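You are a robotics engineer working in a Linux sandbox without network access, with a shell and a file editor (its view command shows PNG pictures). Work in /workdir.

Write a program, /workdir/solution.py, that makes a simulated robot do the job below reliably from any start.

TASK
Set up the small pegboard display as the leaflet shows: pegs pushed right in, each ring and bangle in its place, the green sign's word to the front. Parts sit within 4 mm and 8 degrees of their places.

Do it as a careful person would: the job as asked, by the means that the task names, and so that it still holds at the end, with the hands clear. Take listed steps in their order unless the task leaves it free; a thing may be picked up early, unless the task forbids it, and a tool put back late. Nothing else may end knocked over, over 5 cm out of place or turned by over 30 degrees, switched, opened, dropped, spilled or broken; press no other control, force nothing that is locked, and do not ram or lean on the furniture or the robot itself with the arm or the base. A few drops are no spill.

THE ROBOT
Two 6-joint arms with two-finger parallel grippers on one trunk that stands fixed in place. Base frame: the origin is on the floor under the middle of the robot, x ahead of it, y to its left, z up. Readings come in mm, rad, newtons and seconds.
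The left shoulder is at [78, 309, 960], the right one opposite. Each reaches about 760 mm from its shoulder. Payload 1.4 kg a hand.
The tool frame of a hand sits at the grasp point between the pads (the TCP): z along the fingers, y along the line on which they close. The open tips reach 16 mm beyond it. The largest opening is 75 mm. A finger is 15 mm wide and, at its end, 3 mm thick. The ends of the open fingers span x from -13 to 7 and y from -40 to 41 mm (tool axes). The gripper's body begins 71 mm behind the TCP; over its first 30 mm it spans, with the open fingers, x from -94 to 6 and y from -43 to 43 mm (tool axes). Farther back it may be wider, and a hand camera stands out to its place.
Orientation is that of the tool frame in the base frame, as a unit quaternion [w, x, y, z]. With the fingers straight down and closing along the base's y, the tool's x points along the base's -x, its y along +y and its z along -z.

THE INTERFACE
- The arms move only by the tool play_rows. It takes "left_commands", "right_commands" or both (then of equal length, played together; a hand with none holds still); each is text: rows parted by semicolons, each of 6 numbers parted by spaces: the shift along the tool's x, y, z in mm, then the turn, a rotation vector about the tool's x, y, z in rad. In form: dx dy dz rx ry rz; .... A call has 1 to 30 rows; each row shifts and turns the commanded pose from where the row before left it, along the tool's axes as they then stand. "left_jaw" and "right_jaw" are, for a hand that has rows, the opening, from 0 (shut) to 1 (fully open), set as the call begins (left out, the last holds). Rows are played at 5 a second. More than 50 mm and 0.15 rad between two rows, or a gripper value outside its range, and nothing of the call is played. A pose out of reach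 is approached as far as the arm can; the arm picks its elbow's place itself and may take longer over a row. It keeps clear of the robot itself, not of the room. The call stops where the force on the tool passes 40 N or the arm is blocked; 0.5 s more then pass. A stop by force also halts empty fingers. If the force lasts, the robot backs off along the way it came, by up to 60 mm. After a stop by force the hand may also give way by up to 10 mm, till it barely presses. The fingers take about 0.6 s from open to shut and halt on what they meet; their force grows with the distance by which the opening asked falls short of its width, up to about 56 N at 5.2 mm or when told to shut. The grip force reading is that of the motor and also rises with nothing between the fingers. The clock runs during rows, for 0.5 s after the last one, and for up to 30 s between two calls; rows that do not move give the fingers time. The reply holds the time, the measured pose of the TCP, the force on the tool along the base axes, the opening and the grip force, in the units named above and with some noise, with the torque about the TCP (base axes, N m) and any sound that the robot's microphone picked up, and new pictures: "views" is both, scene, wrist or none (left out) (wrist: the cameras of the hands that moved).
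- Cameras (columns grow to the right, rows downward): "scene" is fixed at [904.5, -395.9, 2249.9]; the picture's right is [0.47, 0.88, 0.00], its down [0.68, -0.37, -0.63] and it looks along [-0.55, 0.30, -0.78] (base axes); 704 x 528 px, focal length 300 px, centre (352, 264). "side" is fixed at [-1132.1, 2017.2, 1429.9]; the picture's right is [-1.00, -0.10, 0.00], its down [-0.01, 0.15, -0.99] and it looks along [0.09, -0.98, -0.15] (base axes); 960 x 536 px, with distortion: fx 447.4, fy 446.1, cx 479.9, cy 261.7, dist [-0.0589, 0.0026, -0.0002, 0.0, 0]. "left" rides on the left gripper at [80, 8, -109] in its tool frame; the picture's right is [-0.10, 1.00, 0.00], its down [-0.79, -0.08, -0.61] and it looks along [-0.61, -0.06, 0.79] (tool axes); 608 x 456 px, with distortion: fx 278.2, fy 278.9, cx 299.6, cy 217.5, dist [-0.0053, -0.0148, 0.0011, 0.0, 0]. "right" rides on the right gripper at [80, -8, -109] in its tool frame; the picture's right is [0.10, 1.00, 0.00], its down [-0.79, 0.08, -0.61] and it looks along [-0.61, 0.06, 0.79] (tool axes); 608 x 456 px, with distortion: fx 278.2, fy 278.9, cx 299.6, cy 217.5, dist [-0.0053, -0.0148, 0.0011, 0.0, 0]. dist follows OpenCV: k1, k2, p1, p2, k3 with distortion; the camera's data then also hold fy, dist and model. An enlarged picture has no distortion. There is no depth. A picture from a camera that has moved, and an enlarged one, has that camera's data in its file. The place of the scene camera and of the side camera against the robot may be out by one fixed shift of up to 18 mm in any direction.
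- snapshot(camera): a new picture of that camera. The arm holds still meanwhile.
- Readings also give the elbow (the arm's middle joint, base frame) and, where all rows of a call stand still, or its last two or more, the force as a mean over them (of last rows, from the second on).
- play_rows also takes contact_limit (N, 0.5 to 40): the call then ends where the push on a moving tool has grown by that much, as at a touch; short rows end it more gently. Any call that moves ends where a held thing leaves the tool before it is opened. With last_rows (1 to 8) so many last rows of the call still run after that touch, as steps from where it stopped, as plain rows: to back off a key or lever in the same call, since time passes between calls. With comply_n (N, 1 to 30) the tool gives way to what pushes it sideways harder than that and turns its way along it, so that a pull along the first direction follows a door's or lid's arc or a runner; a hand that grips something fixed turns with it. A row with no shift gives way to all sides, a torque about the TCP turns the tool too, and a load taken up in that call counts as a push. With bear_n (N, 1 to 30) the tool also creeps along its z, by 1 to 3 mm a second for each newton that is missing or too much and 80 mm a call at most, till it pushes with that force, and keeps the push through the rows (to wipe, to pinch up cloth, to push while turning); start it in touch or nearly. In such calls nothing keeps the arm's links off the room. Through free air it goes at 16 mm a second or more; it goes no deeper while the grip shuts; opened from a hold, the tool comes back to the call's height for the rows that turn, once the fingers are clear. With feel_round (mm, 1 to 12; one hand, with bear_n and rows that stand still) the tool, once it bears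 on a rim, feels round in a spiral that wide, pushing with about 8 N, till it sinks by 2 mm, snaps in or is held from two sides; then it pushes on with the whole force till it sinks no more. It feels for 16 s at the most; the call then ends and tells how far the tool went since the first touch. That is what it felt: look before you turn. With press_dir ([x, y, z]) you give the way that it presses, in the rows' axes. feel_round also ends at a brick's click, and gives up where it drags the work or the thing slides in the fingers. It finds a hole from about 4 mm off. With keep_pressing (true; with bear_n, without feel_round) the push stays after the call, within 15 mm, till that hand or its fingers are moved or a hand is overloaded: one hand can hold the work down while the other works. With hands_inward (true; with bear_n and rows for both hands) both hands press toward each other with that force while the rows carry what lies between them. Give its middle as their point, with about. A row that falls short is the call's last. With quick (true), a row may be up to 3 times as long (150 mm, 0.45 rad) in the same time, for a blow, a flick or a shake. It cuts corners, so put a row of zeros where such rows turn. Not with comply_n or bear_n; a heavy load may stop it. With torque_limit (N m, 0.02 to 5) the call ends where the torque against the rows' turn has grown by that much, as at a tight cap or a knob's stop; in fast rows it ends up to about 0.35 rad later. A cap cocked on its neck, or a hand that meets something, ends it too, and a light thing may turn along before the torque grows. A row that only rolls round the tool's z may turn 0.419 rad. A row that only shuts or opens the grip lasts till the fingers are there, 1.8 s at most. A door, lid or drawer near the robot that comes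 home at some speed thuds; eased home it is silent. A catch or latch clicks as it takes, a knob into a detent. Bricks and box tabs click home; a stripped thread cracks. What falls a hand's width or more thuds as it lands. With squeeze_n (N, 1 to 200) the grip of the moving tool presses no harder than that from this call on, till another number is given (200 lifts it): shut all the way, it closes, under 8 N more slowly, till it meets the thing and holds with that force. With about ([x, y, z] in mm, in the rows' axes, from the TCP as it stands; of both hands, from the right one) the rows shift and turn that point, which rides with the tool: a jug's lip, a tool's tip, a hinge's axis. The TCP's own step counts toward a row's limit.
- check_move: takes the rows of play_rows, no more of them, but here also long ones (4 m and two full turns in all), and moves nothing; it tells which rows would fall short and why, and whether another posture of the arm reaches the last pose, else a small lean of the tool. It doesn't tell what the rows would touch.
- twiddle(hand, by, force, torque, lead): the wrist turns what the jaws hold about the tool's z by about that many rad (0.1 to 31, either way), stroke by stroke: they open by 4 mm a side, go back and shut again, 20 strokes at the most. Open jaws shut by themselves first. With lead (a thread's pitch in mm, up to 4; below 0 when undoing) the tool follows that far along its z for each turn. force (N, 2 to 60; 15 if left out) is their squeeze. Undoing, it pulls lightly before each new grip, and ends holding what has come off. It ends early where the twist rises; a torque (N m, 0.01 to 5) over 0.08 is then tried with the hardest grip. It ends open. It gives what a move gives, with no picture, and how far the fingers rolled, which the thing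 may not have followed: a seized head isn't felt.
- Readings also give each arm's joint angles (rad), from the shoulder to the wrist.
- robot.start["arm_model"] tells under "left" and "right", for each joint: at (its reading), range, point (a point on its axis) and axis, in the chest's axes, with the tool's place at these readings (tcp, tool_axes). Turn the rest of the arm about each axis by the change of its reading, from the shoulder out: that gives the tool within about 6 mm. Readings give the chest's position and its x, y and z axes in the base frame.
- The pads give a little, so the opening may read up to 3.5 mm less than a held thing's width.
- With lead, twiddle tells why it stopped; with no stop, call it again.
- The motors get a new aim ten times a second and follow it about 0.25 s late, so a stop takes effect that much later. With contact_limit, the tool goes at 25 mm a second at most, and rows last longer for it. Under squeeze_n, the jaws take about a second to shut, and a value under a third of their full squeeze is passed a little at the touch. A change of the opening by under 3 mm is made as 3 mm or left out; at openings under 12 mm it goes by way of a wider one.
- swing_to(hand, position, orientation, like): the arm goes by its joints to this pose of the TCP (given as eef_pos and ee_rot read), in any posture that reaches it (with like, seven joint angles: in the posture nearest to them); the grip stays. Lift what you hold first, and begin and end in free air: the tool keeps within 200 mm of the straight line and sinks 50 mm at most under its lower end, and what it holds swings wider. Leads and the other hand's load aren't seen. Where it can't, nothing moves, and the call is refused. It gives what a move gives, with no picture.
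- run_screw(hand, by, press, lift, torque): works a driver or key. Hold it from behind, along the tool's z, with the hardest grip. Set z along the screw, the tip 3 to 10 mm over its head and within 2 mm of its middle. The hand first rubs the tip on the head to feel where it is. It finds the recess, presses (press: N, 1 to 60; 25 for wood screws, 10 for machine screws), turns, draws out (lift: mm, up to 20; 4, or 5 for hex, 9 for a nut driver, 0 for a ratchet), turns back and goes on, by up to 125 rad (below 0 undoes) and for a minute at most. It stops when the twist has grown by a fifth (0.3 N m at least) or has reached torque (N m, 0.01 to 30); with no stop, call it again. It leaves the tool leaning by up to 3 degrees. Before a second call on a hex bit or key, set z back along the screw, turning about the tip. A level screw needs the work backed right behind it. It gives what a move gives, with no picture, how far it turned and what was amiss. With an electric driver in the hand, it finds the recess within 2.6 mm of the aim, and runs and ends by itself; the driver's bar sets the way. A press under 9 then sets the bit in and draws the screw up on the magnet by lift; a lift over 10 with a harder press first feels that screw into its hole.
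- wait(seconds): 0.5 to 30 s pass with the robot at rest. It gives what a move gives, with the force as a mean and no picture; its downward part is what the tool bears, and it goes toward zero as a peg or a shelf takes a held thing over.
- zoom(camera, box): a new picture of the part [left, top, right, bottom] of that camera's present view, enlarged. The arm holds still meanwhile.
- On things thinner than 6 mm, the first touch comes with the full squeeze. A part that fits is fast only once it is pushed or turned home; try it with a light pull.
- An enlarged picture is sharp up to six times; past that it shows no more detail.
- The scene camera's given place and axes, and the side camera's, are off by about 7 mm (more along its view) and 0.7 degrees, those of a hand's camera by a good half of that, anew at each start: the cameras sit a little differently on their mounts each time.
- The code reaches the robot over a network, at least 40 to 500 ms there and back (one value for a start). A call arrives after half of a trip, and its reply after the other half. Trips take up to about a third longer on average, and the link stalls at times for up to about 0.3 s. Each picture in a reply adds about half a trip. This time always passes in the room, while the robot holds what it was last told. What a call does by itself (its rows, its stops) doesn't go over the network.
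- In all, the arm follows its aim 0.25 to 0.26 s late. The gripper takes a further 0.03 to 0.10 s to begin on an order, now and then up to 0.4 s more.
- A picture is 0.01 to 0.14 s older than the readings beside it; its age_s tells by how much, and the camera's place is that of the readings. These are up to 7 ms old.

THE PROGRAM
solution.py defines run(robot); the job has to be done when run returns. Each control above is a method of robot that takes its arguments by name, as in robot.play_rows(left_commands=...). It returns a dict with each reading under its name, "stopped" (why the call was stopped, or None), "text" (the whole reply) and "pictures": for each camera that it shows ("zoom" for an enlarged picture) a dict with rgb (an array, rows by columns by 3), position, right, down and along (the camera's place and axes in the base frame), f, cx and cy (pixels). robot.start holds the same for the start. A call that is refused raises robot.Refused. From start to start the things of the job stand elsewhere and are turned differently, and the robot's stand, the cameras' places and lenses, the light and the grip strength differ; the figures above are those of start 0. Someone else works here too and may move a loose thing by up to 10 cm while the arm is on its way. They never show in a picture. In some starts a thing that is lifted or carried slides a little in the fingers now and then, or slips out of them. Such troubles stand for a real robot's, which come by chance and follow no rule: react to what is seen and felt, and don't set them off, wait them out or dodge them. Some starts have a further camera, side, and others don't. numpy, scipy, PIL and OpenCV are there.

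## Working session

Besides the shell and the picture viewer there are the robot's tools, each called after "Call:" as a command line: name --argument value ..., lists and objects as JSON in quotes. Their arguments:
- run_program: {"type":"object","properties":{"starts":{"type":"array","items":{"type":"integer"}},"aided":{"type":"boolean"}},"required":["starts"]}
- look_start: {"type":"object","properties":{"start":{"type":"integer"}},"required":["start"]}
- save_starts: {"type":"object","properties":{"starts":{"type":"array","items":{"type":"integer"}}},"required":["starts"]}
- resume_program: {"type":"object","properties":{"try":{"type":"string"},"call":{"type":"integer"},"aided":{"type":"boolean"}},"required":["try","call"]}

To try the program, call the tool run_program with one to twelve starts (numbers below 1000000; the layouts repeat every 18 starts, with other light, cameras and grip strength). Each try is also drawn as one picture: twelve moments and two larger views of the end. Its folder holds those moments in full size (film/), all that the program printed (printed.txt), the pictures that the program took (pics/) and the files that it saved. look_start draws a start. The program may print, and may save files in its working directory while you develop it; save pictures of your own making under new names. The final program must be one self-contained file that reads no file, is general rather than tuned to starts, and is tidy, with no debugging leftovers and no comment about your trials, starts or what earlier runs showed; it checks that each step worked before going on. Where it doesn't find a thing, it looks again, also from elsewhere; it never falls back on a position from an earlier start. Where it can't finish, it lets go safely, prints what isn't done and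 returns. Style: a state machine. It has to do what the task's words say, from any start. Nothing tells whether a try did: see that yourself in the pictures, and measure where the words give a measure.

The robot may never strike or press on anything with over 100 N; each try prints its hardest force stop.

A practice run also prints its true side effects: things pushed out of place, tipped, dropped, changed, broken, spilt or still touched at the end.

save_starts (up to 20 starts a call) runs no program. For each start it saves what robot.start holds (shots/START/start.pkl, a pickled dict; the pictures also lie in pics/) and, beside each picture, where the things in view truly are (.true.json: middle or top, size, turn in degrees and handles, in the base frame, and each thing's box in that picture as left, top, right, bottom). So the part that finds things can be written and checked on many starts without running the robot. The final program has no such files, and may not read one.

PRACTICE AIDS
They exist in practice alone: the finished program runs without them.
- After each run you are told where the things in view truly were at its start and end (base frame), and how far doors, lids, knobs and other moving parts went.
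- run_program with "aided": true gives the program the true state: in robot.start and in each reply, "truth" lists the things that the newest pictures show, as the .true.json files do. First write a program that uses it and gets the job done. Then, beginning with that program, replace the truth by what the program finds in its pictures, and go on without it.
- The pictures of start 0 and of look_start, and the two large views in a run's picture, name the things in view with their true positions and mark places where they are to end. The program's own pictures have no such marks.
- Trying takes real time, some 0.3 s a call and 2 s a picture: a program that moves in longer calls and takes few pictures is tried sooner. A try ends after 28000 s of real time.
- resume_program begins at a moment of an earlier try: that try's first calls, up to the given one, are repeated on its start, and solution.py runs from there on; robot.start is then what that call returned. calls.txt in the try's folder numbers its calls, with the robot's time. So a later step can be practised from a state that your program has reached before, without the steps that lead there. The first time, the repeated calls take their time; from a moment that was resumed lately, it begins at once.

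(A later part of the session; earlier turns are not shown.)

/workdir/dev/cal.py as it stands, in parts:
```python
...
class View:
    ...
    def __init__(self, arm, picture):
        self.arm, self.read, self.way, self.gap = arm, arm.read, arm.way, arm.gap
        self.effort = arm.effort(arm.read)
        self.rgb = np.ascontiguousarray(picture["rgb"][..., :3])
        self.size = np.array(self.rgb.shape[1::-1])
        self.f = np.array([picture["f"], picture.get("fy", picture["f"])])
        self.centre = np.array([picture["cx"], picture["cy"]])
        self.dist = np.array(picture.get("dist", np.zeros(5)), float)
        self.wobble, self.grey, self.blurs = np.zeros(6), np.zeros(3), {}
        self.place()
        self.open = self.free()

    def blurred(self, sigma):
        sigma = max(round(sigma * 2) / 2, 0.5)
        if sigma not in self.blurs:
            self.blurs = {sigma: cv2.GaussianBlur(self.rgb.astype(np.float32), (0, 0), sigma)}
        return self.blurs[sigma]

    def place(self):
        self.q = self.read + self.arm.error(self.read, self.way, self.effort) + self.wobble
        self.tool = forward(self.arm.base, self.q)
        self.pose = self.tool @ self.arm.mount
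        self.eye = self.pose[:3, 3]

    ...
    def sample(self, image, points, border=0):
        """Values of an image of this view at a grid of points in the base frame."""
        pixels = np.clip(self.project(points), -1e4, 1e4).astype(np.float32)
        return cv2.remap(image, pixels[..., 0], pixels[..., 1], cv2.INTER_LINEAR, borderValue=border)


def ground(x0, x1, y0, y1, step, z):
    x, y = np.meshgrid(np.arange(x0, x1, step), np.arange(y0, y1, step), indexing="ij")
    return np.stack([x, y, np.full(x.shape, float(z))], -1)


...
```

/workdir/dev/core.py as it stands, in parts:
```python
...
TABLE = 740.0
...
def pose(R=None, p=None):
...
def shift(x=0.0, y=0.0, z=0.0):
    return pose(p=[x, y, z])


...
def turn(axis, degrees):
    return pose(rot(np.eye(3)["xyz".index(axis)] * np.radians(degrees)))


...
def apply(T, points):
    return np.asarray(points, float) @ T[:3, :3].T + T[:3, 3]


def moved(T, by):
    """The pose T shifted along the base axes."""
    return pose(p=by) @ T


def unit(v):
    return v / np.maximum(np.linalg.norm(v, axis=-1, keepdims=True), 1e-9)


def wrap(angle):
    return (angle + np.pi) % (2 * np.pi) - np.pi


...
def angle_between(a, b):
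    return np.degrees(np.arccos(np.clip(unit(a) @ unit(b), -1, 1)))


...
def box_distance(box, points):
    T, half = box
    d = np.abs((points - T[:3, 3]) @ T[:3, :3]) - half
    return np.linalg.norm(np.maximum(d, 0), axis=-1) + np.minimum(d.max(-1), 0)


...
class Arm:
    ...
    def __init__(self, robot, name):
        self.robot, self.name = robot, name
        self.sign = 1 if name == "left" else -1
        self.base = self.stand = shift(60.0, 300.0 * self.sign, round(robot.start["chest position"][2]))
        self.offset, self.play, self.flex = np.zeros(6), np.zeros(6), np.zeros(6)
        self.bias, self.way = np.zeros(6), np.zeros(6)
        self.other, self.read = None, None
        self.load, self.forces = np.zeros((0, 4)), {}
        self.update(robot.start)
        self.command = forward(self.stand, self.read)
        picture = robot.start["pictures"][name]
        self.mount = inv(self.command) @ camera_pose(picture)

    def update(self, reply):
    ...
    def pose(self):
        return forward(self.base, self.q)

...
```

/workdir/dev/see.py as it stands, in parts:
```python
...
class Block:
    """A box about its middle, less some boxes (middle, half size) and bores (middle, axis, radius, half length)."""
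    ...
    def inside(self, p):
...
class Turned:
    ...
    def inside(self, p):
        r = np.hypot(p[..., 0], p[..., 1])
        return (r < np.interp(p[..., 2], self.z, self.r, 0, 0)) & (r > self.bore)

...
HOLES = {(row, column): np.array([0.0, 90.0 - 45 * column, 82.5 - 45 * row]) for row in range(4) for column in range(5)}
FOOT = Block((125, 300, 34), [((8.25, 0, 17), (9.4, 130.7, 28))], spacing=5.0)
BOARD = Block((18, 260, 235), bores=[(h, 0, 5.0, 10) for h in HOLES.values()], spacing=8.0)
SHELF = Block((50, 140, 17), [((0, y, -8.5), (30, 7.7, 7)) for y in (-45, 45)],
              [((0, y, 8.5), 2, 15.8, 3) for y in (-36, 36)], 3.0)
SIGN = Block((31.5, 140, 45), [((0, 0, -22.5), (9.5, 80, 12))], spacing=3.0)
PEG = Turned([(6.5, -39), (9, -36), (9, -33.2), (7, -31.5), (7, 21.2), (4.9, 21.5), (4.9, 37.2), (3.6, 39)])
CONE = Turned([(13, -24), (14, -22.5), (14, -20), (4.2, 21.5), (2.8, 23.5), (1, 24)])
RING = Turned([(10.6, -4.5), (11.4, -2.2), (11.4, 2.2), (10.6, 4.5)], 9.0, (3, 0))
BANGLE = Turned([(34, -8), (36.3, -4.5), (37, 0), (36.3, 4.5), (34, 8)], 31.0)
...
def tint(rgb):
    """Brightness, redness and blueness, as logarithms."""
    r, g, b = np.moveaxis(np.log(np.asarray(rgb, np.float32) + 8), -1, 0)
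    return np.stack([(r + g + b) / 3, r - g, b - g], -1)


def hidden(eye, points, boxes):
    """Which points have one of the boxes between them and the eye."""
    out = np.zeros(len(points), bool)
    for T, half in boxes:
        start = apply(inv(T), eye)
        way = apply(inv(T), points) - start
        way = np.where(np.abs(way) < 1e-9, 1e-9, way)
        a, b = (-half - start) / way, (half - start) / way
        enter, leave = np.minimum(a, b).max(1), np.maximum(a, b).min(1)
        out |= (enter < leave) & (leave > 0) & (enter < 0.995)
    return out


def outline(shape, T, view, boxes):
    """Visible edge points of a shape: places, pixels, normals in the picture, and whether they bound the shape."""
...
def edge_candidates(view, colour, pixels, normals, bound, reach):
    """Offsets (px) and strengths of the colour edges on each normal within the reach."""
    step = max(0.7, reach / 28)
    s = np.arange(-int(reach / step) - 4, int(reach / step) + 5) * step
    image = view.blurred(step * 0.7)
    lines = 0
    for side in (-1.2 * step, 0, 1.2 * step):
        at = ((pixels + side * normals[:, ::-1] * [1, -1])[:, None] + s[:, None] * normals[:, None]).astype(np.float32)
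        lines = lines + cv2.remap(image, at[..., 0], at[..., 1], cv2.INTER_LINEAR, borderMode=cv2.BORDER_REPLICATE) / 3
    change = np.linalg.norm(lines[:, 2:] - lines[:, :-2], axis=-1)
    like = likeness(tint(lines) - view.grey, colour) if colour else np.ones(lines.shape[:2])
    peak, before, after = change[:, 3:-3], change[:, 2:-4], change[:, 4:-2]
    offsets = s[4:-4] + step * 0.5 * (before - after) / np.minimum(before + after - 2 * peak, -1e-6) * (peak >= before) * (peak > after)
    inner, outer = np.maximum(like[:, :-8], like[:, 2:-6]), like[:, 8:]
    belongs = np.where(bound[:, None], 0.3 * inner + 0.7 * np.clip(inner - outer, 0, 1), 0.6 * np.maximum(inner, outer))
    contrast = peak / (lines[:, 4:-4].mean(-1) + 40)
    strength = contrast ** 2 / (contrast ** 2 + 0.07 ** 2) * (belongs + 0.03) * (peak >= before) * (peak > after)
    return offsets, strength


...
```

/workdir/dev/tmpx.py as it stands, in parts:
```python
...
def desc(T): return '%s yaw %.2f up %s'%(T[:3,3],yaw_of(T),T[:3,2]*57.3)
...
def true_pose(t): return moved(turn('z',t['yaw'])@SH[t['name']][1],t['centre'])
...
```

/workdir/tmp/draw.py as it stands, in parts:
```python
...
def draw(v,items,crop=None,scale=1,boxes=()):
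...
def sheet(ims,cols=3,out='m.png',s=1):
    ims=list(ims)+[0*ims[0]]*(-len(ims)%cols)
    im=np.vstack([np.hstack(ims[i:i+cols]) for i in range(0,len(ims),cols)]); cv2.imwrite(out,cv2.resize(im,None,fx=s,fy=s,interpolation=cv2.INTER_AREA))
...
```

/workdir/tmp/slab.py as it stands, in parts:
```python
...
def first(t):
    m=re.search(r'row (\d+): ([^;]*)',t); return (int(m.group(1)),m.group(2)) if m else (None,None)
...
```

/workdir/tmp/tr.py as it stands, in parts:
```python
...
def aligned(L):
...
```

View /workdir/tmp/m.png

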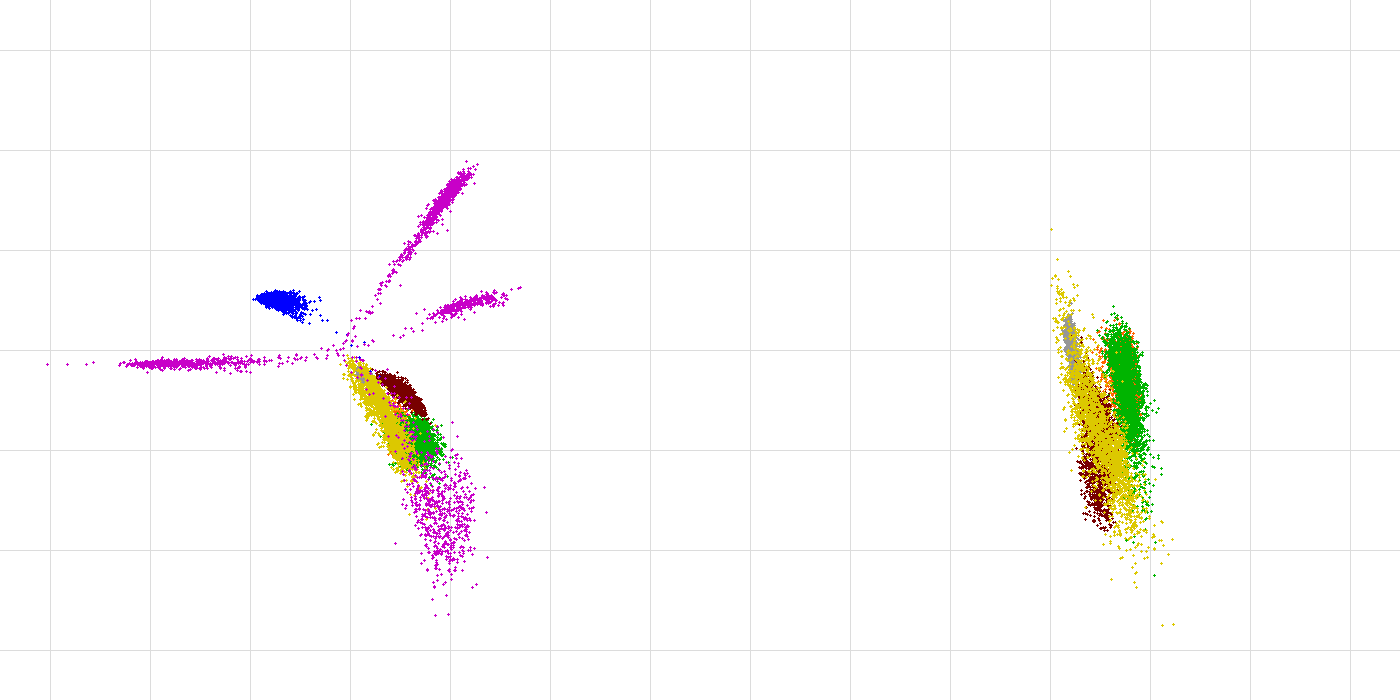

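```bash
cd /workdir/tmp
python - <<'EOF'
import re
s=open('/workdir/dev/see.py').read()
s=s.replace('SIGN = Block((31.5, 140, 45), [((0, 0, -22.5)','SIGN = Block((31.5, 140, 44), [((0, 0, -22)')
s=s.replace('''def hidden(eye, points, boxes):''','''# Hue and its tolerance in degrees, least and greatest saturation, against the grey of the mat.
COLOURS = {"foot": (-58, 14, 0.36, 0.8), "board": (-60, 22, 0.09, 0.27), "peg": (-51, 9, 0.36, 0.85),
           "pine": (-63, 12, 0.25, 0.7), "shelf": (-39, 12, 0.2, 0.55), "cone": (146, 18, 0.22, 2.0),
           "gold": (-62, 14, 0.15, 0.8), "orange": (-61, 12, 0.55, 3.0), "pink": (22, 16, 0.25, 3.0),
           "purple": (58, 16, 0.3, 3.0), "teal": (-175, 16, 0.3, 3.0), "green": (-148, 18, 0.15, 2.0)}


def likeness(tints, colour):
    hue, tolerance, least, most = COLOURS[colour]
    off = wrap(np.arctan2(tints[..., 2], tints[..., 1]) - np.radians(hue)) / np.radians(tolerance)
    saturation = np.maximum(np.hypot(tints[..., 1], tints[..., 2]), 1e-3)
    return 1 / (1 + off ** 4) / (1 + (least / saturation) ** 8) / (1 + (saturation / most) ** 8)


def balance(views):
    """Takes each camera's grey from the mat."""
    grid = ground(220, 700, -350, 250, 6, TABLE)
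    for arm in {v.arm for v in views}:
        tints = np.vstack([tint(v.sample(v.rgb, grid))[v.sample(v.open, grid) > 250] for v in views if v.arm is arm])
        bins, counts = np.unique((tints[:, 1:] / 0.04).round(), axis=0, return_counts=True)
        arm.grey = np.median(tints[np.abs(tints[:, 1:] - 0.04 * bins[counts.argmax()]).max(1) < 0.06], 0)


def hidden(eye, points, boxes):''')
s=s.replace('tint(lines) - view.grey','tint(lines) - view.arm.grey')
open('/workdir/dev/see.py','w').write(s)
s=open('/workdir/dev/cal.py').read()
s=s.replace("self.wobble, self.grey, self.blurs = np.zeros(6), np.zeros(3), {}","self.wobble, self.blurs = np.zeros(6), {}")
open('/workdir/dev/cal.py','w').write(s)
s=open('/workdir/dev/core.py').read()
s=s.replace("self.other, self.read = None, None","self.other, self.read, self.grey = None, None, np.zeros(3)")
open('/workdir/dev/core.py','w').write(s)
EOF
cat > vote.py <<'EOF'
from tr import *
L=int(sys.argv[1]); A,V,tt,P,M=aligned(L); balance(V); print([a.grey for a in A.values()])
def votes(colour,z):
    g=ground(150,850,-480,520,2,z); s=0;w=1e-3
    for v in V:
        d=np.linalg.norm(g-v.eye,axis=-1); st=np.abs(v.eye[2]-z)/d
        k=(v.sample(v.open,g)>250)*(st**2 if z<800 else 1)
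        s=s+k*likeness(tint(v.sample(v.blurred(.5),g))-v.arm.grey,colour); w=w+k
    return s/(w+.3)
ims=[]
for c,z in(('foot',774),('board',820),('board',900),('peg',760),('pine',752),('shelf',755),('cone',755),('gold',746),('orange',750),('teal',750),('green',770),('pink',750)):
    t=time.time(); m=votes(c,z); im=cv2.cvtColor((m[::-1,::-1]*255).astype(np.uint8),cv2.COLOR_GRAY2BGR); cv2.putText(im,'%s %d'%(c,z),(4,14),0,.5,(0,255,255)); ims.append(im)
print(time.time()-t); sheet(ims,3)
EOF
python vote.py 9
```

```text
[array([5.04, 0.01, 0.02], dtype=float32), array([ 5.04,  0.05, -0.01], dtype=float32)]
1.4337806701660156
```

View /workdir/tmp/m.png

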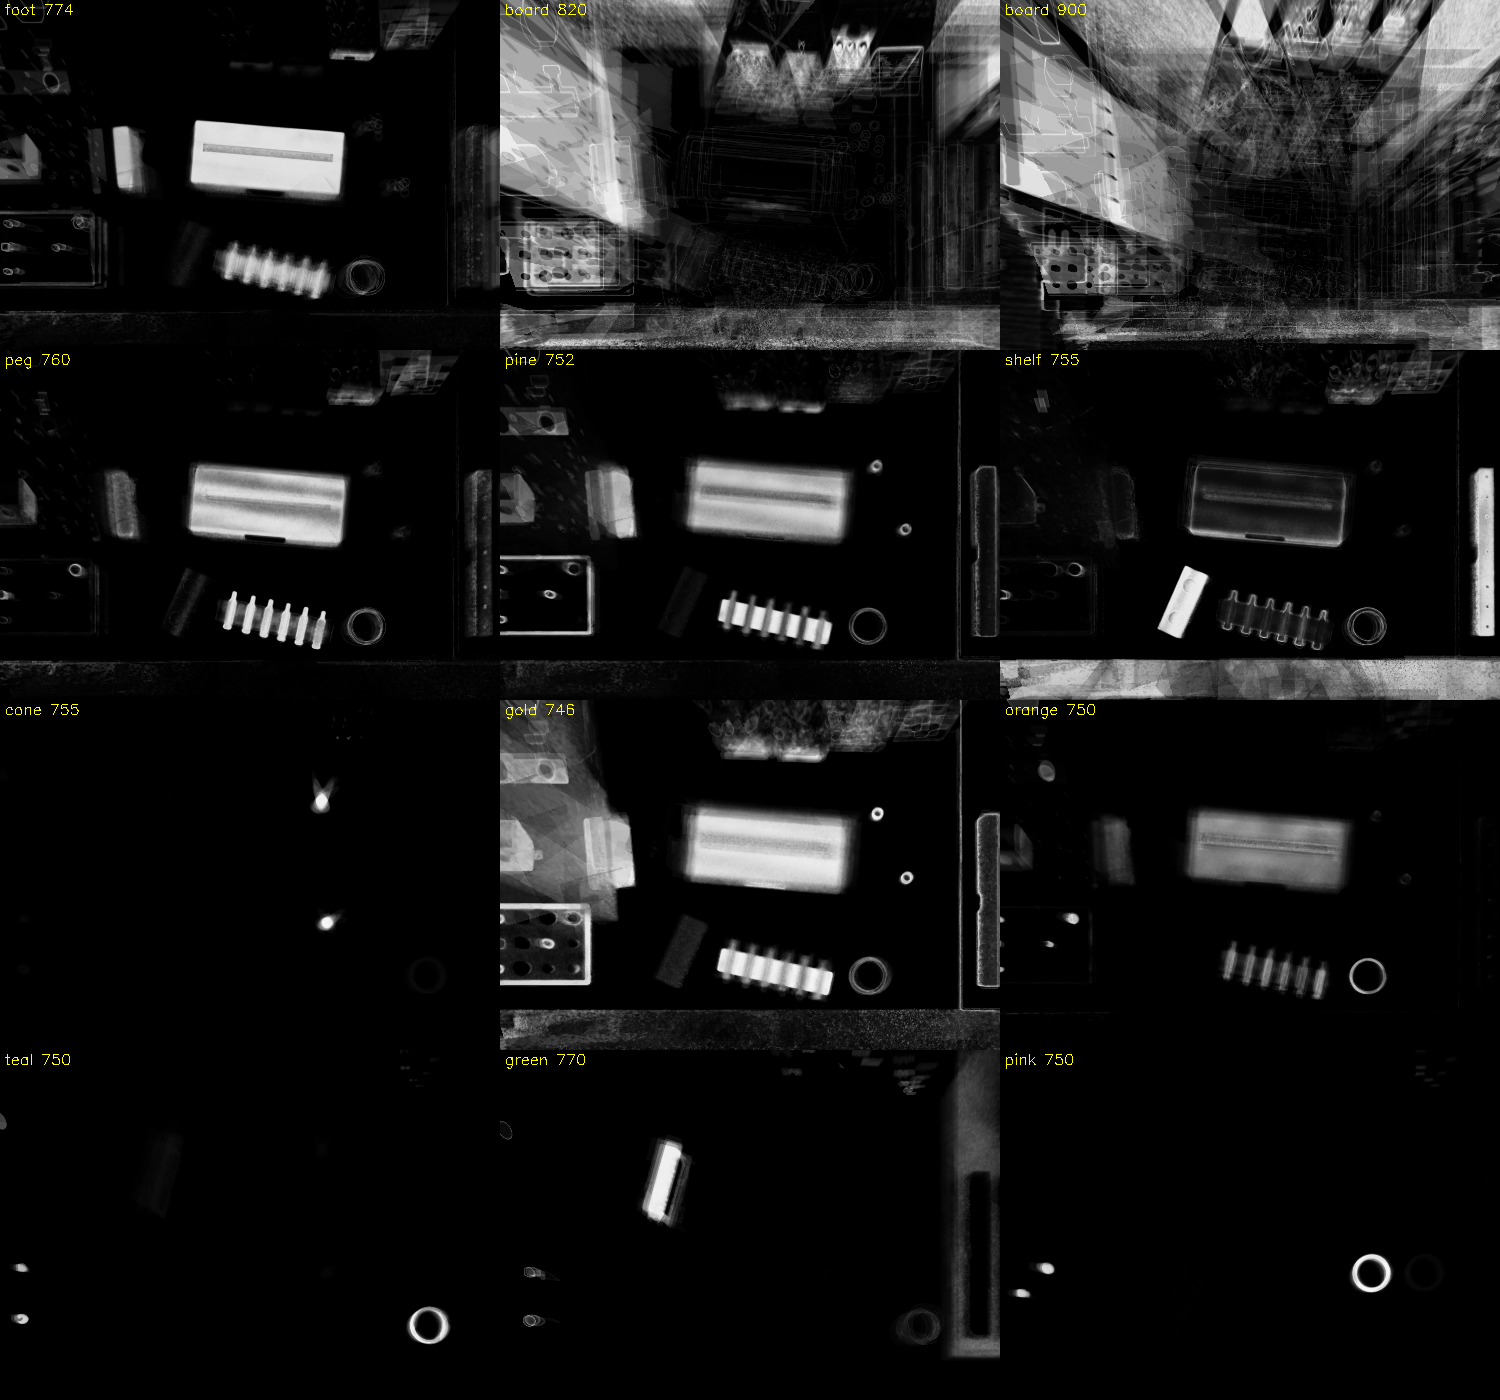

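```bash
cd /workdir/dev; cat > find.py <<'EOF'
from see import *
#BEGIN


# ---------------------------------------------------------------- finding the parts

FLAT = np.eye(4)
# Shape, colour, period of the turn about the vertical in degrees, and the ways it may lie: (orientation, height).
KINDS = {"foot": (FOOT, "foot", 180, [(FLAT, 17.0)]),
         "board": (BOARD, "board", 180, [(FLAT, 125.0)]),
         "shelf": (SHELF, "shelf", 180, [(FLAT, 8.5)]),
         "sign": (SIGN, "green", 180, [(FLAT, 22.0)]),
         "peg": (PEG, "peg", 360, [(turn("y", 90), 19.0)]),
         "cone": (CONE, "cone", 0, [(FLAT, 24.0)]),
         "ring": (RING, "gold", 0, [(FLAT, 4.5)])}
KINDS.update({colour: (BANGLE, colour, 0, [(FLAT, 8.0)]) for colour in ("orange", "teal", "pink", "purple")})
BENCH = (160, 860, -480, 520)
CELL = 2.0


def votes(picture, grid, views, boxes=(), steep=2):
    """Mean, over the views that see them, of a picture's values at the points of a grid."""
    total, weights = 0.0, 0.0
    for view in views:
        weight = (view.sample(view.open, grid) > 250) * np.abs(unit(grid - view.eye)[..., 2]) ** steep
        if len(boxes):
            weight[weight > 0] *= ~hidden(view.eye, grid[weight > 0], boxes)
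        if weight.any():
            total, weights = total + weight * view.sample(picture(view), grid), weights + weight
    return (total / (weights + 0.012 * len(views)) + 0 * grid[..., 0]).astype(np.float32)


def coloured(colour):
    return lambda view: likeness(tint(view.blurred(0.5)) - view.arm.grey, colour).astype(np.float32)


def holed(view):
    """Dark spots on the board's colour."""
    image = view.blurred(1.0)
    closed = cv2.morphologyEx(image, cv2.MORPH_CLOSE, np.ones((17, 17), np.uint8))
    around = cv2.erode(likeness(tint(closed) - view.arm.grey, "board"), np.ones((9, 9), np.uint8))
    return (np.clip((tint(closed) - tint(image))[..., 0] / 0.3, 0, 1) * around).astype(np.float32)


def stencil(shape, T):
    """Weights that score a shape's outline from above: positive on it, negative round it."""
    n = int((np.linalg.norm(shape.half) + 10) / CELL)
    grid = ground(-n * CELL, n * CELL + 1, -n * CELL, n * CELL + 1, CELL, 0)
    body = np.any([shape.inside(apply(inv(T), grid + z * UP)) for z in (-0.7 * shape.half.min(), 0, 3)], 0)
    away = cv2.distanceTransform(np.uint8(~body), cv2.DIST_L2, 3) * CELL
    rim = (away > 2.5) & (away < 9)
    return (body / body.sum() - rim / rim.sum()).astype(np.float32)


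def peaks(scores, poses, grid, count, apart):
    """The best poses by a stack of score maps, one map for each orientation."""
    best, which, found = scores.max(0), scores.argmax(0), []
    for _ in range(count):
        at = np.unravel_index(best.argmax(), best.shape)
        found.append((float(best[at]), moved(poses[which[at]], grid[at] * [1, 1, 0])))
        best[np.linalg.norm(grid - grid[at], axis=-1) < apart] = -1
    return found


def guesses(kind, views, area, count, boxes=()):
    """Rough poses of things of a kind within an area of the bench, with their scores."""
    shape, colour, period, ways = KINDS[kind]
    grid = ground(*area, CELL, 0)
    scores, poses = [], []
    for way, height in ways:
        turns = [shift(z=TABLE + height) @ turn("z", yaw) @ way for yaw in np.arange(-period / 2, period / 2 + 1e-6, 4)]
        if kind == "board":
            heights = {hole[2] for hole in HOLES.values()}
            maps = [votes(holed, grid + (TABLE + height + z) * UP, views, boxes, 0) for z in heights]
            vote = sum(cv2.GaussianBlur(cv2.dilate(m, np.ones((3, 3))), (0, 0), 2) for m in maps) / len(maps)
            for T in turns:
                steps = [(T[:3, :3] @ HOLES[0, column])[:2] / CELL for column in range(5)]
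                scores.append(sum(np.roll(vote, step.round().astype(int), (0, 1)) for step in steps) / 5)
        else:
            level = TABLE + height + {"foot": 12, "cone": -12}.get(kind, 1)
            vote = votes(coloured(colour), grid + level * UP, views, boxes)
            scores += [cv2.filter2D(vote, -1, stencil(shape, pose(T[:3, :3])), borderType=cv2.BORDER_CONSTANT) for T in turns]
        poses += turns
    return peaks(np.array(scores), poses, grid, count, 22.0 if kind != "board" else 30.0)
EOF
cd ../tmp; cat > det1.py <<'EOF'
from tr import *
from find import *
NM={'foot':'display foot','board':'small pegboard','shelf':'ring shelf','peg':'display peg','cone':'ring cone','ring':'wide band ring'}
for L in map(int,sys.argv[1:]):
    A,V,tt,P,M=aligned(L); balance(V); t0=time.time(); s='L%d '%L
    for k,n in(('foot',1),('board',1),('shelf',1),('sign',1),('peg',6),('cone',2),('ring',2),('orange',1),('teal',1),('pink',1),('purple',1)):
        G=guesses(k,V,BENCH,n+1); e=[]
        for sc,T in G[:n]:
            c=[t for t in tt if t['name']==NM.get(k,'resin bangle')]; d=[np.linalg.norm(T[:2,3]-t['centre'][:2]) for t in c]; e.append(min(d))
        s+=' %s %.2f/%.2f e%.0f'%(k[:3],G[n-1][0],G[n][0],max(e) if k not in('sign',) else 0)
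    print(s,round(time.time()-t0),flush=True)
EOF
(python det1.py 0 1 2 3 4 5 6 7 8 > c1.txt 2>&1 &) ; python det1.py 9 10 11 12 13 14 15 16 17 > c2.txt 2>&1; sleep 15; cat c1.txt c2.txt
```

```text
L0  foo 0.54/0.44 e2 boa 0.56/0.47 e9 she 0.72/0.58 e2 sig 0.38/0.35 e0 peg 0.42/0.42 e24 con 0.53/0.24 e5 rin 0.68/0.33 e1 ora 0.62/0.09 e0 tea 0.71/0.08 e2 pin 0.68/0.09 e94 pur 0.60/0.07 e1 22
L1  foo 0.69/0.59 e1 boa 0.74/0.61 e8 she 0.72/0.59 e2 sig 0.41/0.38 e0 peg 0.49/0.48 e23 con 0.59/0.04 e2 rin 0.61/0.27 e1 ora 0.52/0.07 e1 tea 0.67/0.08 e1 pin 0.80/0.08 e101 pur 0.76/0.07 e0 22
L2  foo 0.64/0.51 e1 boa 0.58/0.50 e8 she 0.74/0.55 e1 sig 0.42/0.41 e0 peg 0.56/0.44 e1 con 0.60/0.12 e2 rin 0.45/0.32 e2 ora 0.51/0.09 e2 tea 0.63/0.08 e1 pin 0.77/0.08 e112 pur 0.68/0.07 e1 22
L3  foo 0.59/0.48 e2 boa 0.80/0.67 e8 she 0.67/0.53 e2 sig 0.41/0.41 e0 peg 0.46/0.43 e23 con 0.54/0.08 e2 rin 0.66/0.33 e1 ora 0.60/0.07 e0 tea 0.76/0.08 e1 pin 0.77/0.08 e100 pur 0.77/0.08 e0 22
L4  foo 0.60/0.49 e2 boa 0.56/0.47 e9 she 0.76/0.58 e2 sig 0.39/0.35 e0 peg 0.45/0.45 e22 con 0.50/0.30 e9 rin 0.59/0.26 e1 ora 0.51/0.09 e0 tea 0.66/0.07 e0 pin 0.68/0.07 e1 pur 0.54/0.07 e1 21
L5  foo 0.55/0.47 e2 boa 0.57/0.48 e7 she 0.73/0.58 e1 sig 0.35/0.34 e0 peg 0.53/0.41 e1 con 0.52/0.26 e5 rin 0.62/0.33 e1 ora 0.54/0.06 e1 tea 0.74/0.07 e0 pin 0.74/0.08 e100 pur 0.67/0.07 e1 21
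L6  foo 0.68/0.54 e1 boa 0.75/0.63 e8 she 0.64/0.52 e1 sig 0.46/0.44 e0 peg 0.49/0.48 e1 con 0.60/0.08 e3 rin 0.56/0.27 e1 ora 0.62/0.07 e1 tea 0.74/0.08 e1 pin 0.79/0.08 e109 pur 0.75/0.08 e1 22
L7  foo 0.65/0.53 e2 boa 0.60/0.50 e8 she 0.77/0.56 e0 sig 0.40/0.40 e0 peg 0.56/0.46 e0 con 0.57/0.20 e3 rin 0.53/0.33 e1 ora 0.60/0.07 e1 tea 0.47/0.07 e1 pin 0.76/0.08 e116 pur 0.65/0.08 e1 23
L8  foo 0.61/0.52 e2 boa 0.61/0.51 e6 she 0.69/0.55 e2 sig 0.39/0.35 e0 peg 0.43/0.42 e22 con 0.59/0.08 e2 rin 0.67/0.25 e1 ora 0.45/0.06 e1 tea 0.68/0.07 e1 pin 0.81/0.08 e110 pur 0.79/0.08 e0 22
L9  foo 0.64/0.51 e0 boa 0.54/0.46 e7 she 0.78/0.57 e2 sig 0.45/0.45 e0 peg 0.55/0.45 e1 con 0.56/0.08 e3 rin 0.59/0.34 e1 ora 0.44/0.09 e2 tea 0.62/0.07 e1 pin 0.76/0.09 e0 pur 0.70/0.08 e0 22
L10  foo 0.56/0.45 e2 boa 0.59/0.51 e9 she 0.76/0.57 e2 sig 0.38/0.37 e0 peg 0.48/0.43 e22 con 0.53/0.32 e9 rin 0.54/0.28 e1 ora 0.62/0.07 e2 tea 0.63/0.07 e1 pin 0.65/0.07 e99 pur 0.60/0.07 e1 21
L11  foo 0.66/0.53 e1 boa 0.65/0.54 e9 she 0.70/0.55 e1 sig 0.41/0.37 e0 peg 0.55/0.49 e2 con 0.58/0.12 e3 rin 0.62/0.36 e1 ora 0.57/0.06 e2 tea 0.70/0.07 e1 pin 0.78/0.08 e103 pur 0.69/0.08 e1 22
L12  foo 0.51/0.40 e4 boa 0.71/0.59 e8 she 0.76/0.59 e1 sig 0.42/0.40 e0 peg 0.49/0.45 e2 con 0.58/0.04 e1 rin 0.64/0.39 e1 ora 0.55/0.11 e0 tea 0.70/0.07 e0 pin 0.75/0.08 e1 pur 0.67/0.07 e1 22
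L13  foo 0.58/0.46 e1 boa 0.72/0.59 e8 she 0.71/0.58 e4 sig 0.42/0.39 e0 peg 0.48/0.48 e21 con 0.55/0.18 e4 rin 0.62/0.27 e1 ora 0.57/0.06 e0 tea 0.78/0.08 e0 pin 0.72/0.08 e1 pur 0.75/0.08 e1 22
L14  foo 0.60/0.52 e0 boa 0.59/0.50 e8 she 0.65/0.56 e2 sig 0.37/0.36 e0 peg 0.44/0.44 e22 con 0.54/0.18 e5 rin 0.68/0.35 e1 ora 0.54/0.06 e1 tea 0.67/0.07 e1 pin 0.77/0.08 e100 pur 0.78/0.08 e1 21
L15  foo 0.59/0.47 e1 boa 0.55/0.45 e9 she 0.66/0.54 e2 sig 0.41/0.40 e0 peg 0.48/0.47 e1 con 0.62/0.07 e2 rin 0.58/0.33 e1 ora 0.54/0.11 e0 tea 0.68/0.08 e0 pin 0.76/0.08 e108 pur 0.77/0.08 e1 21
L16  foo 0.54/0.44 e2 boa 0.74/0.61 e8 she 0.67/0.53 e3 sig 0.45/0.44 e0 peg 0.51/0.46 e1 con 0.51/0.22 e5 rin 0.63/0.35 e1 ora 0.60/0.06 e1 tea 0.74/0.08 e1 pin 0.73/0.08 e122 pur 0.76/0.08 e1 23
L17  foo 0.57/0.48 e2 boa 0.48/0.40 e8 she 0.76/0.55 e2 sig 0.45/0.41 e0 peg 0.44/0.41 e23 con 0.48/0.34 e9 rin 0.50/0.33 e1 ora 0.69/0.11 e1 tea 0.61/0.07 e3 pin 0.65/0.09 e1 pur 0.57/0.07 e0 22
```

```bash
cd /workdir/dev; python - <<'EOF'
s=open('find.py').read()
s=s.replace('''def peaks(scores, poses, grid, count, apart):''','''def peaks(scores, poses, grid, count, half):''')
s=s.replace('''        best[np.linalg.norm(grid - grid[at], axis=-1) < apart] = -1''','''        best[box_distance((found[-1][1], half), grid + found[-1][1][2, 3] * UP) < 12] = -1''')
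s=s.replace('''{"foot": 12, "cone": -12}''','''{"foot": 12, "cone": -18}''')
s=s.replace('''count, 22.0 if kind != "board" else 30.0)''','''count, shape.half)''')
s+='''

def refine(kind, T, views, boxes=(), reach=6.0, level=True):
    """Fits a thing that lies on the bench, from a rough pose."""
    shape, colour = KINDS[kind][:2]
    lift, lean = (1.0, 0.5) if level else (8.0, 2.0)
    freedom = [reach, reach, lift, lean, lean, 5.0]
    if kind == "board":
        return fit(shape, colour, T, views, [reach, reach, max(lift, 2), lean, 5.0, 5.0], reach, boxes)
    return fit(shape, colour, T, views, freedom, reach, boxes, pose(p=T[:3, 3]))


def find(kind, views, area=BENCH, count=1, boxes=(), level=True):
    """Fits of the things of a kind that the views show in an area, the most trustworthy first."""
    fits = []
    for score, T in guesses(kind, views, area, count + 1, boxes):
        if score < 0.2:
            break
        starts = [T]
        if kind in ("foot", "peg"):
            starts.append(moved(turn("z", 180) @ pose(T[:3, :3]), T[:3, 3]))
        if kind == "board":
            T = T @ shift(x=9 * np.sign(sum(T[:3, 0] @ (T[:3, 3] - v.eye) for v in views)))
            starts = [T @ shift(y=y) @ turn("y", lean) for y in (-45, 0, 45) for lean in (-3, 3)]
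        best = max((refine(kind, S, views, boxes, 6.0 if level else 10.0, level) for S in starts), key=lambda f: f.support)
        best.score = score
        fits.append(best)
    return sorted(fits, key=lambda f: -f.support - f.score)


def reframe(M, views):
    """Moves the whole calibrated frame."""
    for arm in {v.arm for v in views}:
        arm.base = M @ arm.base
    for view in views:
        view.place()
EOF
open('find.py','w').write(s)
EOF
cd ../tmp; cat > det2.py <<'EOF'
from tr import *
from find import *
NM={'foot':'display foot','board':'small pegboard','shelf':'ring shelf','peg':'display peg','cone':'ring cone','ring':'wide band ring'}
for L in map(int,sys.argv[1:]):
    A,V,tt,P,M=aligned(L); balance(V); t0=time.time(); s='L%d '%L
    reframe(inv(M),V)
    f=find('foot',V,level=False)[0]; F=f.pose; s+='f %.2f '%f.support
    R=rot(np.cross(F[:3,2],UP)); K=pose(R,[F[0,3],F[1,3],TABLE+17])@pose(p=-F[:3,3]); reframe(K,V); M=M@inv(K)
    s+='lev %s %.1f'%(np.degrees(log(M[:3,:3]))[:2],apply(M,[500,0,750])[2]-750)
    for k,n in(('foot',1),('board',1),('shelf',1),('sign',1),('peg',6),('cone',2),('ring',2),('orange',1),('teal',1),('pink',1),('purple',1)):
        G=find(k,V,BENCH,n,level=False); e=[]
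        for g in G[:n]:
            T=M@g.pose; c=[t for t in tt if t['name']==NM.get(k,'resin bangle')]; d=[np.linalg.norm(T[:3,3]-t['centre']) for t in c]; e.append(min(d))
            if k in('foot','peg') and angle_between(T[:3,2 if k=='peg' else 0],true_pose(c[np.argmin(d)])[:3,2 if k=='peg' else 0])>4: s+=' TURNED'
        s+=' %s %.2f/%.2f e%.1f'%(k[:3],min(g.support for g in G[:n]),G[n].support if len(G)>n else 0,max(e) if max(e)<80 else -1)
    print(s,round(time.time()-t0),flush=True)
EOF
(python det2.py 0 1 2 3 4 5 6 7 8 > c1.txt 2>&1 &) ; python det2.py 9 10 11 12 13 14 15 16 17 > c2.txt 2>&1; sleep 15; cat c1.txt c2.txt
```

```text
  File "<stdin>", line 6
    s+='''
       ^
SyntaxError: unterminated triple-quoted string literal (detected at line 41)
bash: syntax error near unexpected token `'find.py','w''
bash: `open('find.py','w').write(s)'
```

```bash
cd /workdir/dev; python - <<'EOF'
s=open('find.py').read()
s=s.replace('''def peaks(scores, poses, grid, count, apart):''','''def peaks(scores, poses, grid, count, half):''')
s=s.replace('''        best[np.linalg.norm(grid - grid[at], axis=-1) < apart] = -1''','''        best[box_distance((found[-1][1], half), grid + found[-1][1][2, 3] * UP) < 12] = -1''')
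s=s.replace('''{"foot": 12, "cone": -12}''','''{"foot": 12, "cone": -18}''')
s=s.replace('''count, 22.0 if kind != "board" else 30.0)''','''count, shape.half)''')
open('find.py','w').write(s)
EOF
cat >> find.py <<'EOF'


def refine(kind, T, views, boxes=(), reach=6.0, level=True):
    """Fits a thing that lies on the bench, from a rough pose."""
    shape, colour = KINDS[kind][:2]
    lift, lean = (1.0, 0.5) if level else (8.0, 2.0)
    freedom = [reach, reach, lift, lean, lean, 5.0]
    if kind == "board":
        return fit(shape, colour, T, views, [reach, reach, max(lift, 2), lean, 5.0, 5.0], reach, boxes)
    return fit(shape, colour, T, views, freedom, reach, boxes, pose(p=T[:3, 3]))


def find(kind, views, area=BENCH, count=1, boxes=(), level=True):
    """Fits of the things of a kind that the views show in an area, the most trustworthy first."""
    fits = []
    for score, T in guesses(kind, views, area, count + 1, boxes):
        if score < 0.2:
            break
        starts = [T]
        if kind in ("foot", "peg"):
            starts.append(moved(turn("z", 180) @ pose(T[:3, :3]), T[:3, 3]))
        if kind == "board":
            T = T @ shift(x=9 * np.sign(sum(T[:3, 0] @ (T[:3, 3] - v.eye) for v in views)))
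            starts = [T @ shift(y=y) @ turn("y", lean) for y in (-45, 0, 45) for lean in (-3, 3)]
        best = max((refine(kind, S, views, boxes, 6.0 if level else 10.0, level) for S in starts), key=lambda f: f.support)
        best.score = score
        fits.append(best)
    return sorted(fits, key=lambda f: -f.support - f.score)


def reframe(M, views):
    """Moves the whole calibrated frame."""
    for arm in {v.arm for v in views}:
        arm.base = M @ arm.base
    for view in views:
        view.place()
EOF
cd ../tmp; cat > det2.py <<'EOF'
from tr import *
from find import *
NM={'foot':'display foot','board':'small pegboard','shelf':'ring shelf','peg':'display peg','cone':'ring cone','ring':'wide band ring'}
for L in map(int,sys.argv[1:]):
    A,V,tt,P,M=aligned(L); balance(V); t0=time.time(); s='L%d '%L
    reframe(inv(M),V)
    f=find('foot',V,level=False)[0]; F=f.pose; s+='f %.2f '%f.support
    R=rot(np.cross(F[:3,2],UP)); K=pose(R,[F[0,3],F[1,3],TABLE+17])@pose(p=-F[:3,3]); reframe(K,V); M=M@inv(K)
    s+='lev %s %.1f'%(np.degrees(log(M[:3,:3]))[:2],apply(M,[500,0,750])[2]-750)
    for k,n in(('foot',1),('board',1),('shelf',1),('sign',1),('peg',6),('cone',2),('ring',2),('orange',1),('teal',1),('pink',1),('purple',1)):
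        G=find(k,V,BENCH,n,level=False); e=[]
        for g in G[:n]:
            T=M@g.pose; c=[t for t in tt if t['name']==NM.get(k,'resin bangle')]; d=[np.linalg.norm(T[:3,3]-t['centre']) for t in c]; e.append(min(d))
            if k in('foot','peg') and angle_between(T[:3,2 if k=='peg' else 0],true_pose(c[np.argmin(d)])[:3,2 if k=='peg' else 0])>4: s+=' TURNED'
        s+=' %s %.2f/%.2f e%.1f'%(k[:3],min(g.support for g in G[:n]),G[n].support if len(G)>n else 0,max(e) if max(e)<80 else -1)
    print(s,round(time.time()-t0),flush=True)
EOF
export OMP_NUM_THREADS=1 OPENBLAS_NUM_THREADS=1; (python det2.py 0 1 2 3 4 5 6 7 8 > c1.txt 2>&1 &) ; python det2.py 9 10 11 12 13 14 15 16 17 > c2.txt 2>&1; sleep 15; cat c1.txt c2.txt
```

```text
L0 f 0.93 lev [0.02 0.45] 0.5 foo 0.93/0.15 e0.9 boa 0.87/0.55 e1.1 she 0.87/0.56 e0.9 sig 0.83/0.33 e-1.0 peg 0.81/0.57 e0.8 con 0.92/0.00 e1.3 rin 0.90/0.53 e0.9 ora 0.84/0.00 e1.5 tea 0.93/0.00 e1.2 pin 0.92/0.00 e-1.0 pur 0.92/0.00 e0.5 35
L1 f 0.90 lev [0.07 0.52] -1.1 foo 0.88/0.39 e0.5 boa 0.88/0.53 e1.2 she 0.95/0.50 e0.4 sig 0.80/0.08 e-1.0 peg 0.89/0.35 e0.8 con 0.91/0.00 e1.3 rin 0.86/0.62 e0.6 ora 0.70/0.00 e1.0 tea 0.89/0.00 e0.3 pin 0.87/0.00 e-1.0 pur 0.87/0.00 e0.4 35
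L2 f 0.93 lev [-0.04  0.56] -0.9 foo 0.93/0.42 e0.7 boa 0.87/0.40 e0.6 she 0.90/0.49 e0.6 sig 0.65/0.00 e-1.0 peg 0.89/0.35 e0.8 con 0.96/0.00 e1.2 rin 0.85/0.65 e0.9 ora 0.71/0.00 e1.1 tea 0.93/0.00 e0.9 pin 0.90/0.00 e-1.0 pur 0.97/0.00 e0.3 35
L3 f 0.95 lev [0.01 0.22] -0.2 foo 0.95/0.23 e0.3 boa 0.88/0.88 e1.2 she 0.92/0.48 e0.7 sig 0.94/0.14 e-1.0 peg 0.86/0.60 e1.1 con 0.71/0.00 e0.8 rin 0.92/0.51 e0.7 ora 0.80/0.00 e0.7 tea 0.88/0.00 e0.6 pin 0.92/0.00 e-1.0 pur 0.95/0.00 e0.4 35
L4 f 0.93 lev [0.06 0.45] 0.1 foo 0.91/0.18 e0.4 boa 0.76/0.35 e1.0 she 0.88/0.46 e1.1 sig 0.74/0.27 e-1.0 peg 0.78/0.51 e1.0 con 0.91/0.00 e2.4 rin 0.88/0.44 e0.8 ora 0.73/0.00 e1.6 tea 0.87/0.00 e1.0 pin 0.86/0.00 e1.2 pur 0.90/0.00 e1.6 39
L5 f 0.93 lev [0.13 0.34] -0.2 foo 0.92/0.19 e0.5 boa 0.79/0.42 e1.0 she 0.89/0.48 e0.5 sig 0.52/0.20 e-1.0 peg 0.82/0.52 e0.6 con 0.93/0.00 e1.4 rin 0.90/0.53 e1.1 ora 0.76/0.00 e1.7 tea 0.91/0.00 e0.8 pin 0.90/0.00 e-1.0 pur 0.92/0.00 e0.5 37
L6 f 0.93 lev [-0.02  0.23] -0.9 foo 0.92/0.42 e0.9 boa 0.90/0.90 e0.7 she 0.91/0.48 e0.3 sig 0.96/0.13 e-1.0 peg 0.89/0.41 e1.0 con 0.96/0.00 e1.3 rin 0.89/0.58 e0.7 ora 0.82/0.00 e0.5 tea 0.91/0.00 e0.1 pin 0.88/0.00 e-1.0 pur 0.91/0.00 e0.3 35
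L7 f 0.90 lev [0.03 0.28] -1.1 foo 0.90/0.42 e0.5 boa 0.85/0.37 e0.6 she 0.94/0.45 e0.8 sig 0.84/0.00 e-1.0 peg 0.91/0.34 e0.7 con 0.85/0.00 e1.4 rin 0.87/0.60 e1.6 ora 0.86/0.00 e1.2 tea 0.85/0.00 e0.2 pin 0.87/0.00 e-1.0 pur 0.89/0.00 e0.8 36
L8 f 0.93 lev [0.13 0.09] -0.2 foo 0.93/0.20 e0.5 boa 0.87/0.86 e0.5 she 0.92/0.42 e0.8 sig 0.75/0.00 e-1.0 peg 0.77/0.56 e0.9 con 0.85/0.00 e1.1 rin 0.91/0.49 e0.8 ora 0.65/0.00 e0.9 tea 0.83/0.00 e0.5 pin 0.92/0.00 e-1.0 pur 0.93/0.00 e0.4 35
L9 f 0.93 lev [0.05 0.32] -0.3 foo 0.92/0.42 e0.6 boa 0.82/0.31 e0.8 she 0.89/0.49 e0.6 sig 0.90/0.38 e-1.0 peg 0.89/0.49 e1.0 con 0.95/0.00 e1.6 rin 0.88/0.50 e0.7 ora 0.62/0.00 e1.2 tea 0.87/0.00 e0.8 pin 0.90/0.00 e0.9 pur 0.95/0.00 e0.7 35
L10 f 0.97 lev [0.09 0.19] -0.5 foo 0.96/0.23 e0.9 boa 0.84/0.32 e0.6 she 0.91/0.55 e0.7 sig 0.85/0.38 e-1.0 peg 0.80/0.55 e1.0 con 0.89/0.75 e2.5 rin 0.88/0.56 e0.8 ora 0.86/0.00 e1.2 tea 0.93/0.00 e1.4 pin 0.86/0.00 e-1.0 pur 0.92/0.00 e0.8 39
L11 f 0.93 lev [0.07 0.47] -1.3 foo 0.92/0.44 e0.6 boa 0.89/0.40 e0.6 she 0.95/0.45 e0.6 sig 0.88/0.00 e-1.0 peg 0.88/0.64 e0.6 con 0.92/0.00 e2.6 rin 0.89/0.67 e0.5 ora 0.82/0.00 e1.1 tea 0.92/0.00 e0.5 pin 0.91/0.00 e-1.0 pur 0.92/0.00 e0.6 35
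L12 f 0.96 lev [ 0.02 -0.03] -0.6 foo 0.96/0.14 e0.4 boa 0.90/0.42 e1.1 she 0.93/0.53 e0.6 sig 0.95/0.22 e-1.0 peg 0.89/0.51 e1.0 con 0.94/0.00 e0.8 rin 0.94/0.61 e0.7 ora 0.77/0.00 e0.6 tea 0.89/0.00 e0.6 pin 0.88/0.00 e0.6 pur 0.94/0.00 e0.2 35
L13 f 0.92 lev [0.02 0.33] -0.4 foo 0.92/0.26 e0.5 boa 0.88/0.87 e1.3 she 0.91/0.47 e0.4 sig 0.61/0.00 e-1.0 peg 0.89/0.55 e0.8 con 0.75/0.00 e1.3 rin 0.88/0.59 e1.0 ora 0.79/0.00 e0.7 tea 0.90/0.00 e0.6 pin 0.88/0.00 e0.7 pur 0.93/0.00 e0.6 37
L14 f 0.93 lev [0.09 0.26] -0.4 foo 0.92/0.28 e0.6 boa 0.87/0.87 e1.2 she 0.91/0.47 e0.6 sig 0.74/0.12 e-1.0 peg 0.88/0.57 e1.2 con 0.93/0.00 e0.7 rin 0.90/0.45 e1.0 ora 0.76/0.00 e0.7 tea 0.84/0.00 e0.8 pin 0.90/0.00 e-1.0 pur 0.93/0.00 e0.3 34
L15 f 0.92 lev [0.04 0.46] -0.8 foo 0.91/0.16 e1.0 boa 0.78/0.18 e0.7 she 0.92/0.47 e0.6 sig 0.91/0.00 e-1.0 peg 0.87/0.68 e0.8 con 0.95/0.00 e1.9 rin 0.84/0.52 e1.3 ora 0.80/0.00 e0.7 tea 0.91/0.00 e1.2 pin 0.89/0.00 e-1.0 pur 0.93/0.00 e0.7 36
L16 f 0.96 lev [0.03 0.24] -0.3 foo 0.94/0.13 e0.9 boa 0.82/0.82 e0.8 she 0.90/0.47 e0.4 sig 0.85/0.30 e-1.0 peg 0.92/0.62 e0.8 con 0.90/0.00 e1.3 rin 0.93/0.49 e0.5 ora 0.77/0.00 e0.7 tea 0.87/0.00 e0.6 pin 0.88/0.00 e-1.0 pur 0.93/0.00 e0.1 35
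L17 f 0.94 lev [0.   0.35] 0.1 foo 0.94/0.14 e0.7 boa 0.77/0.00 e1.3 she 0.92/0.15 e0.8 sig 0.92/0.41 e-1.0 peg 0.81/0.83 e1.2 con 0.94/0.00 e1.9 rin 0.95/0.52 e1.5 ora 0.92/0.00 e1.2 tea 0.96/0.00 e1.6 pin 0.92/0.00 e0.7 pur 0.97/0.00 e0.4 35
```

```bash
cd /workdir/tmp; cat > sg.py <<'EOF'
from tr import *
from find import *
ims=[]
for L in (5,13,6):
    A,V,tt,P,M=aligned(L); balance(V)
    B=true_pose([t for t in tt if t['name']=='small pegboard'][0])
    f=find('sign',V,BENCH,1,boxes=[(B,BOARD.half)])[0]; print(L,desc(f.pose),f.support,f.spread)
    sc=[len(outline(SIGN,f.pose,v,[(B,BOARD.half)])[0])/np.linalg.norm(v.eye-f.pose[:3,3]) for v in V]
    for i in np.argsort(sc)[::-1][[0,2,4]]: ims.append(draw(V[i],[(SIGN,f.pose)],(f.pose[:3,3],70)))
sheet(ims,3,s=.85)
EOF
python sg.py
```

```text
5 [604.15 212.8  763.18] yaw -90.59 up [-0.09 -0.37 57.3 ] 0.5128104059913283 [0.26 0.1  0.16 0.23 0.2  0.12]
13 [565.58 277.26 762.63] yaw 88.19 up [-0.01 -0.16 57.3 ] 0.6084288052373159 [0.24 0.1  0.16 0.21 0.2  0.12]
6 [430.52 282.66 762.45] yaw -88.10 up [ 0.02 -0.09 57.3 ] 0.956287101996762 [0.13 0.12 0.17 0.2  0.16 0.12]
```

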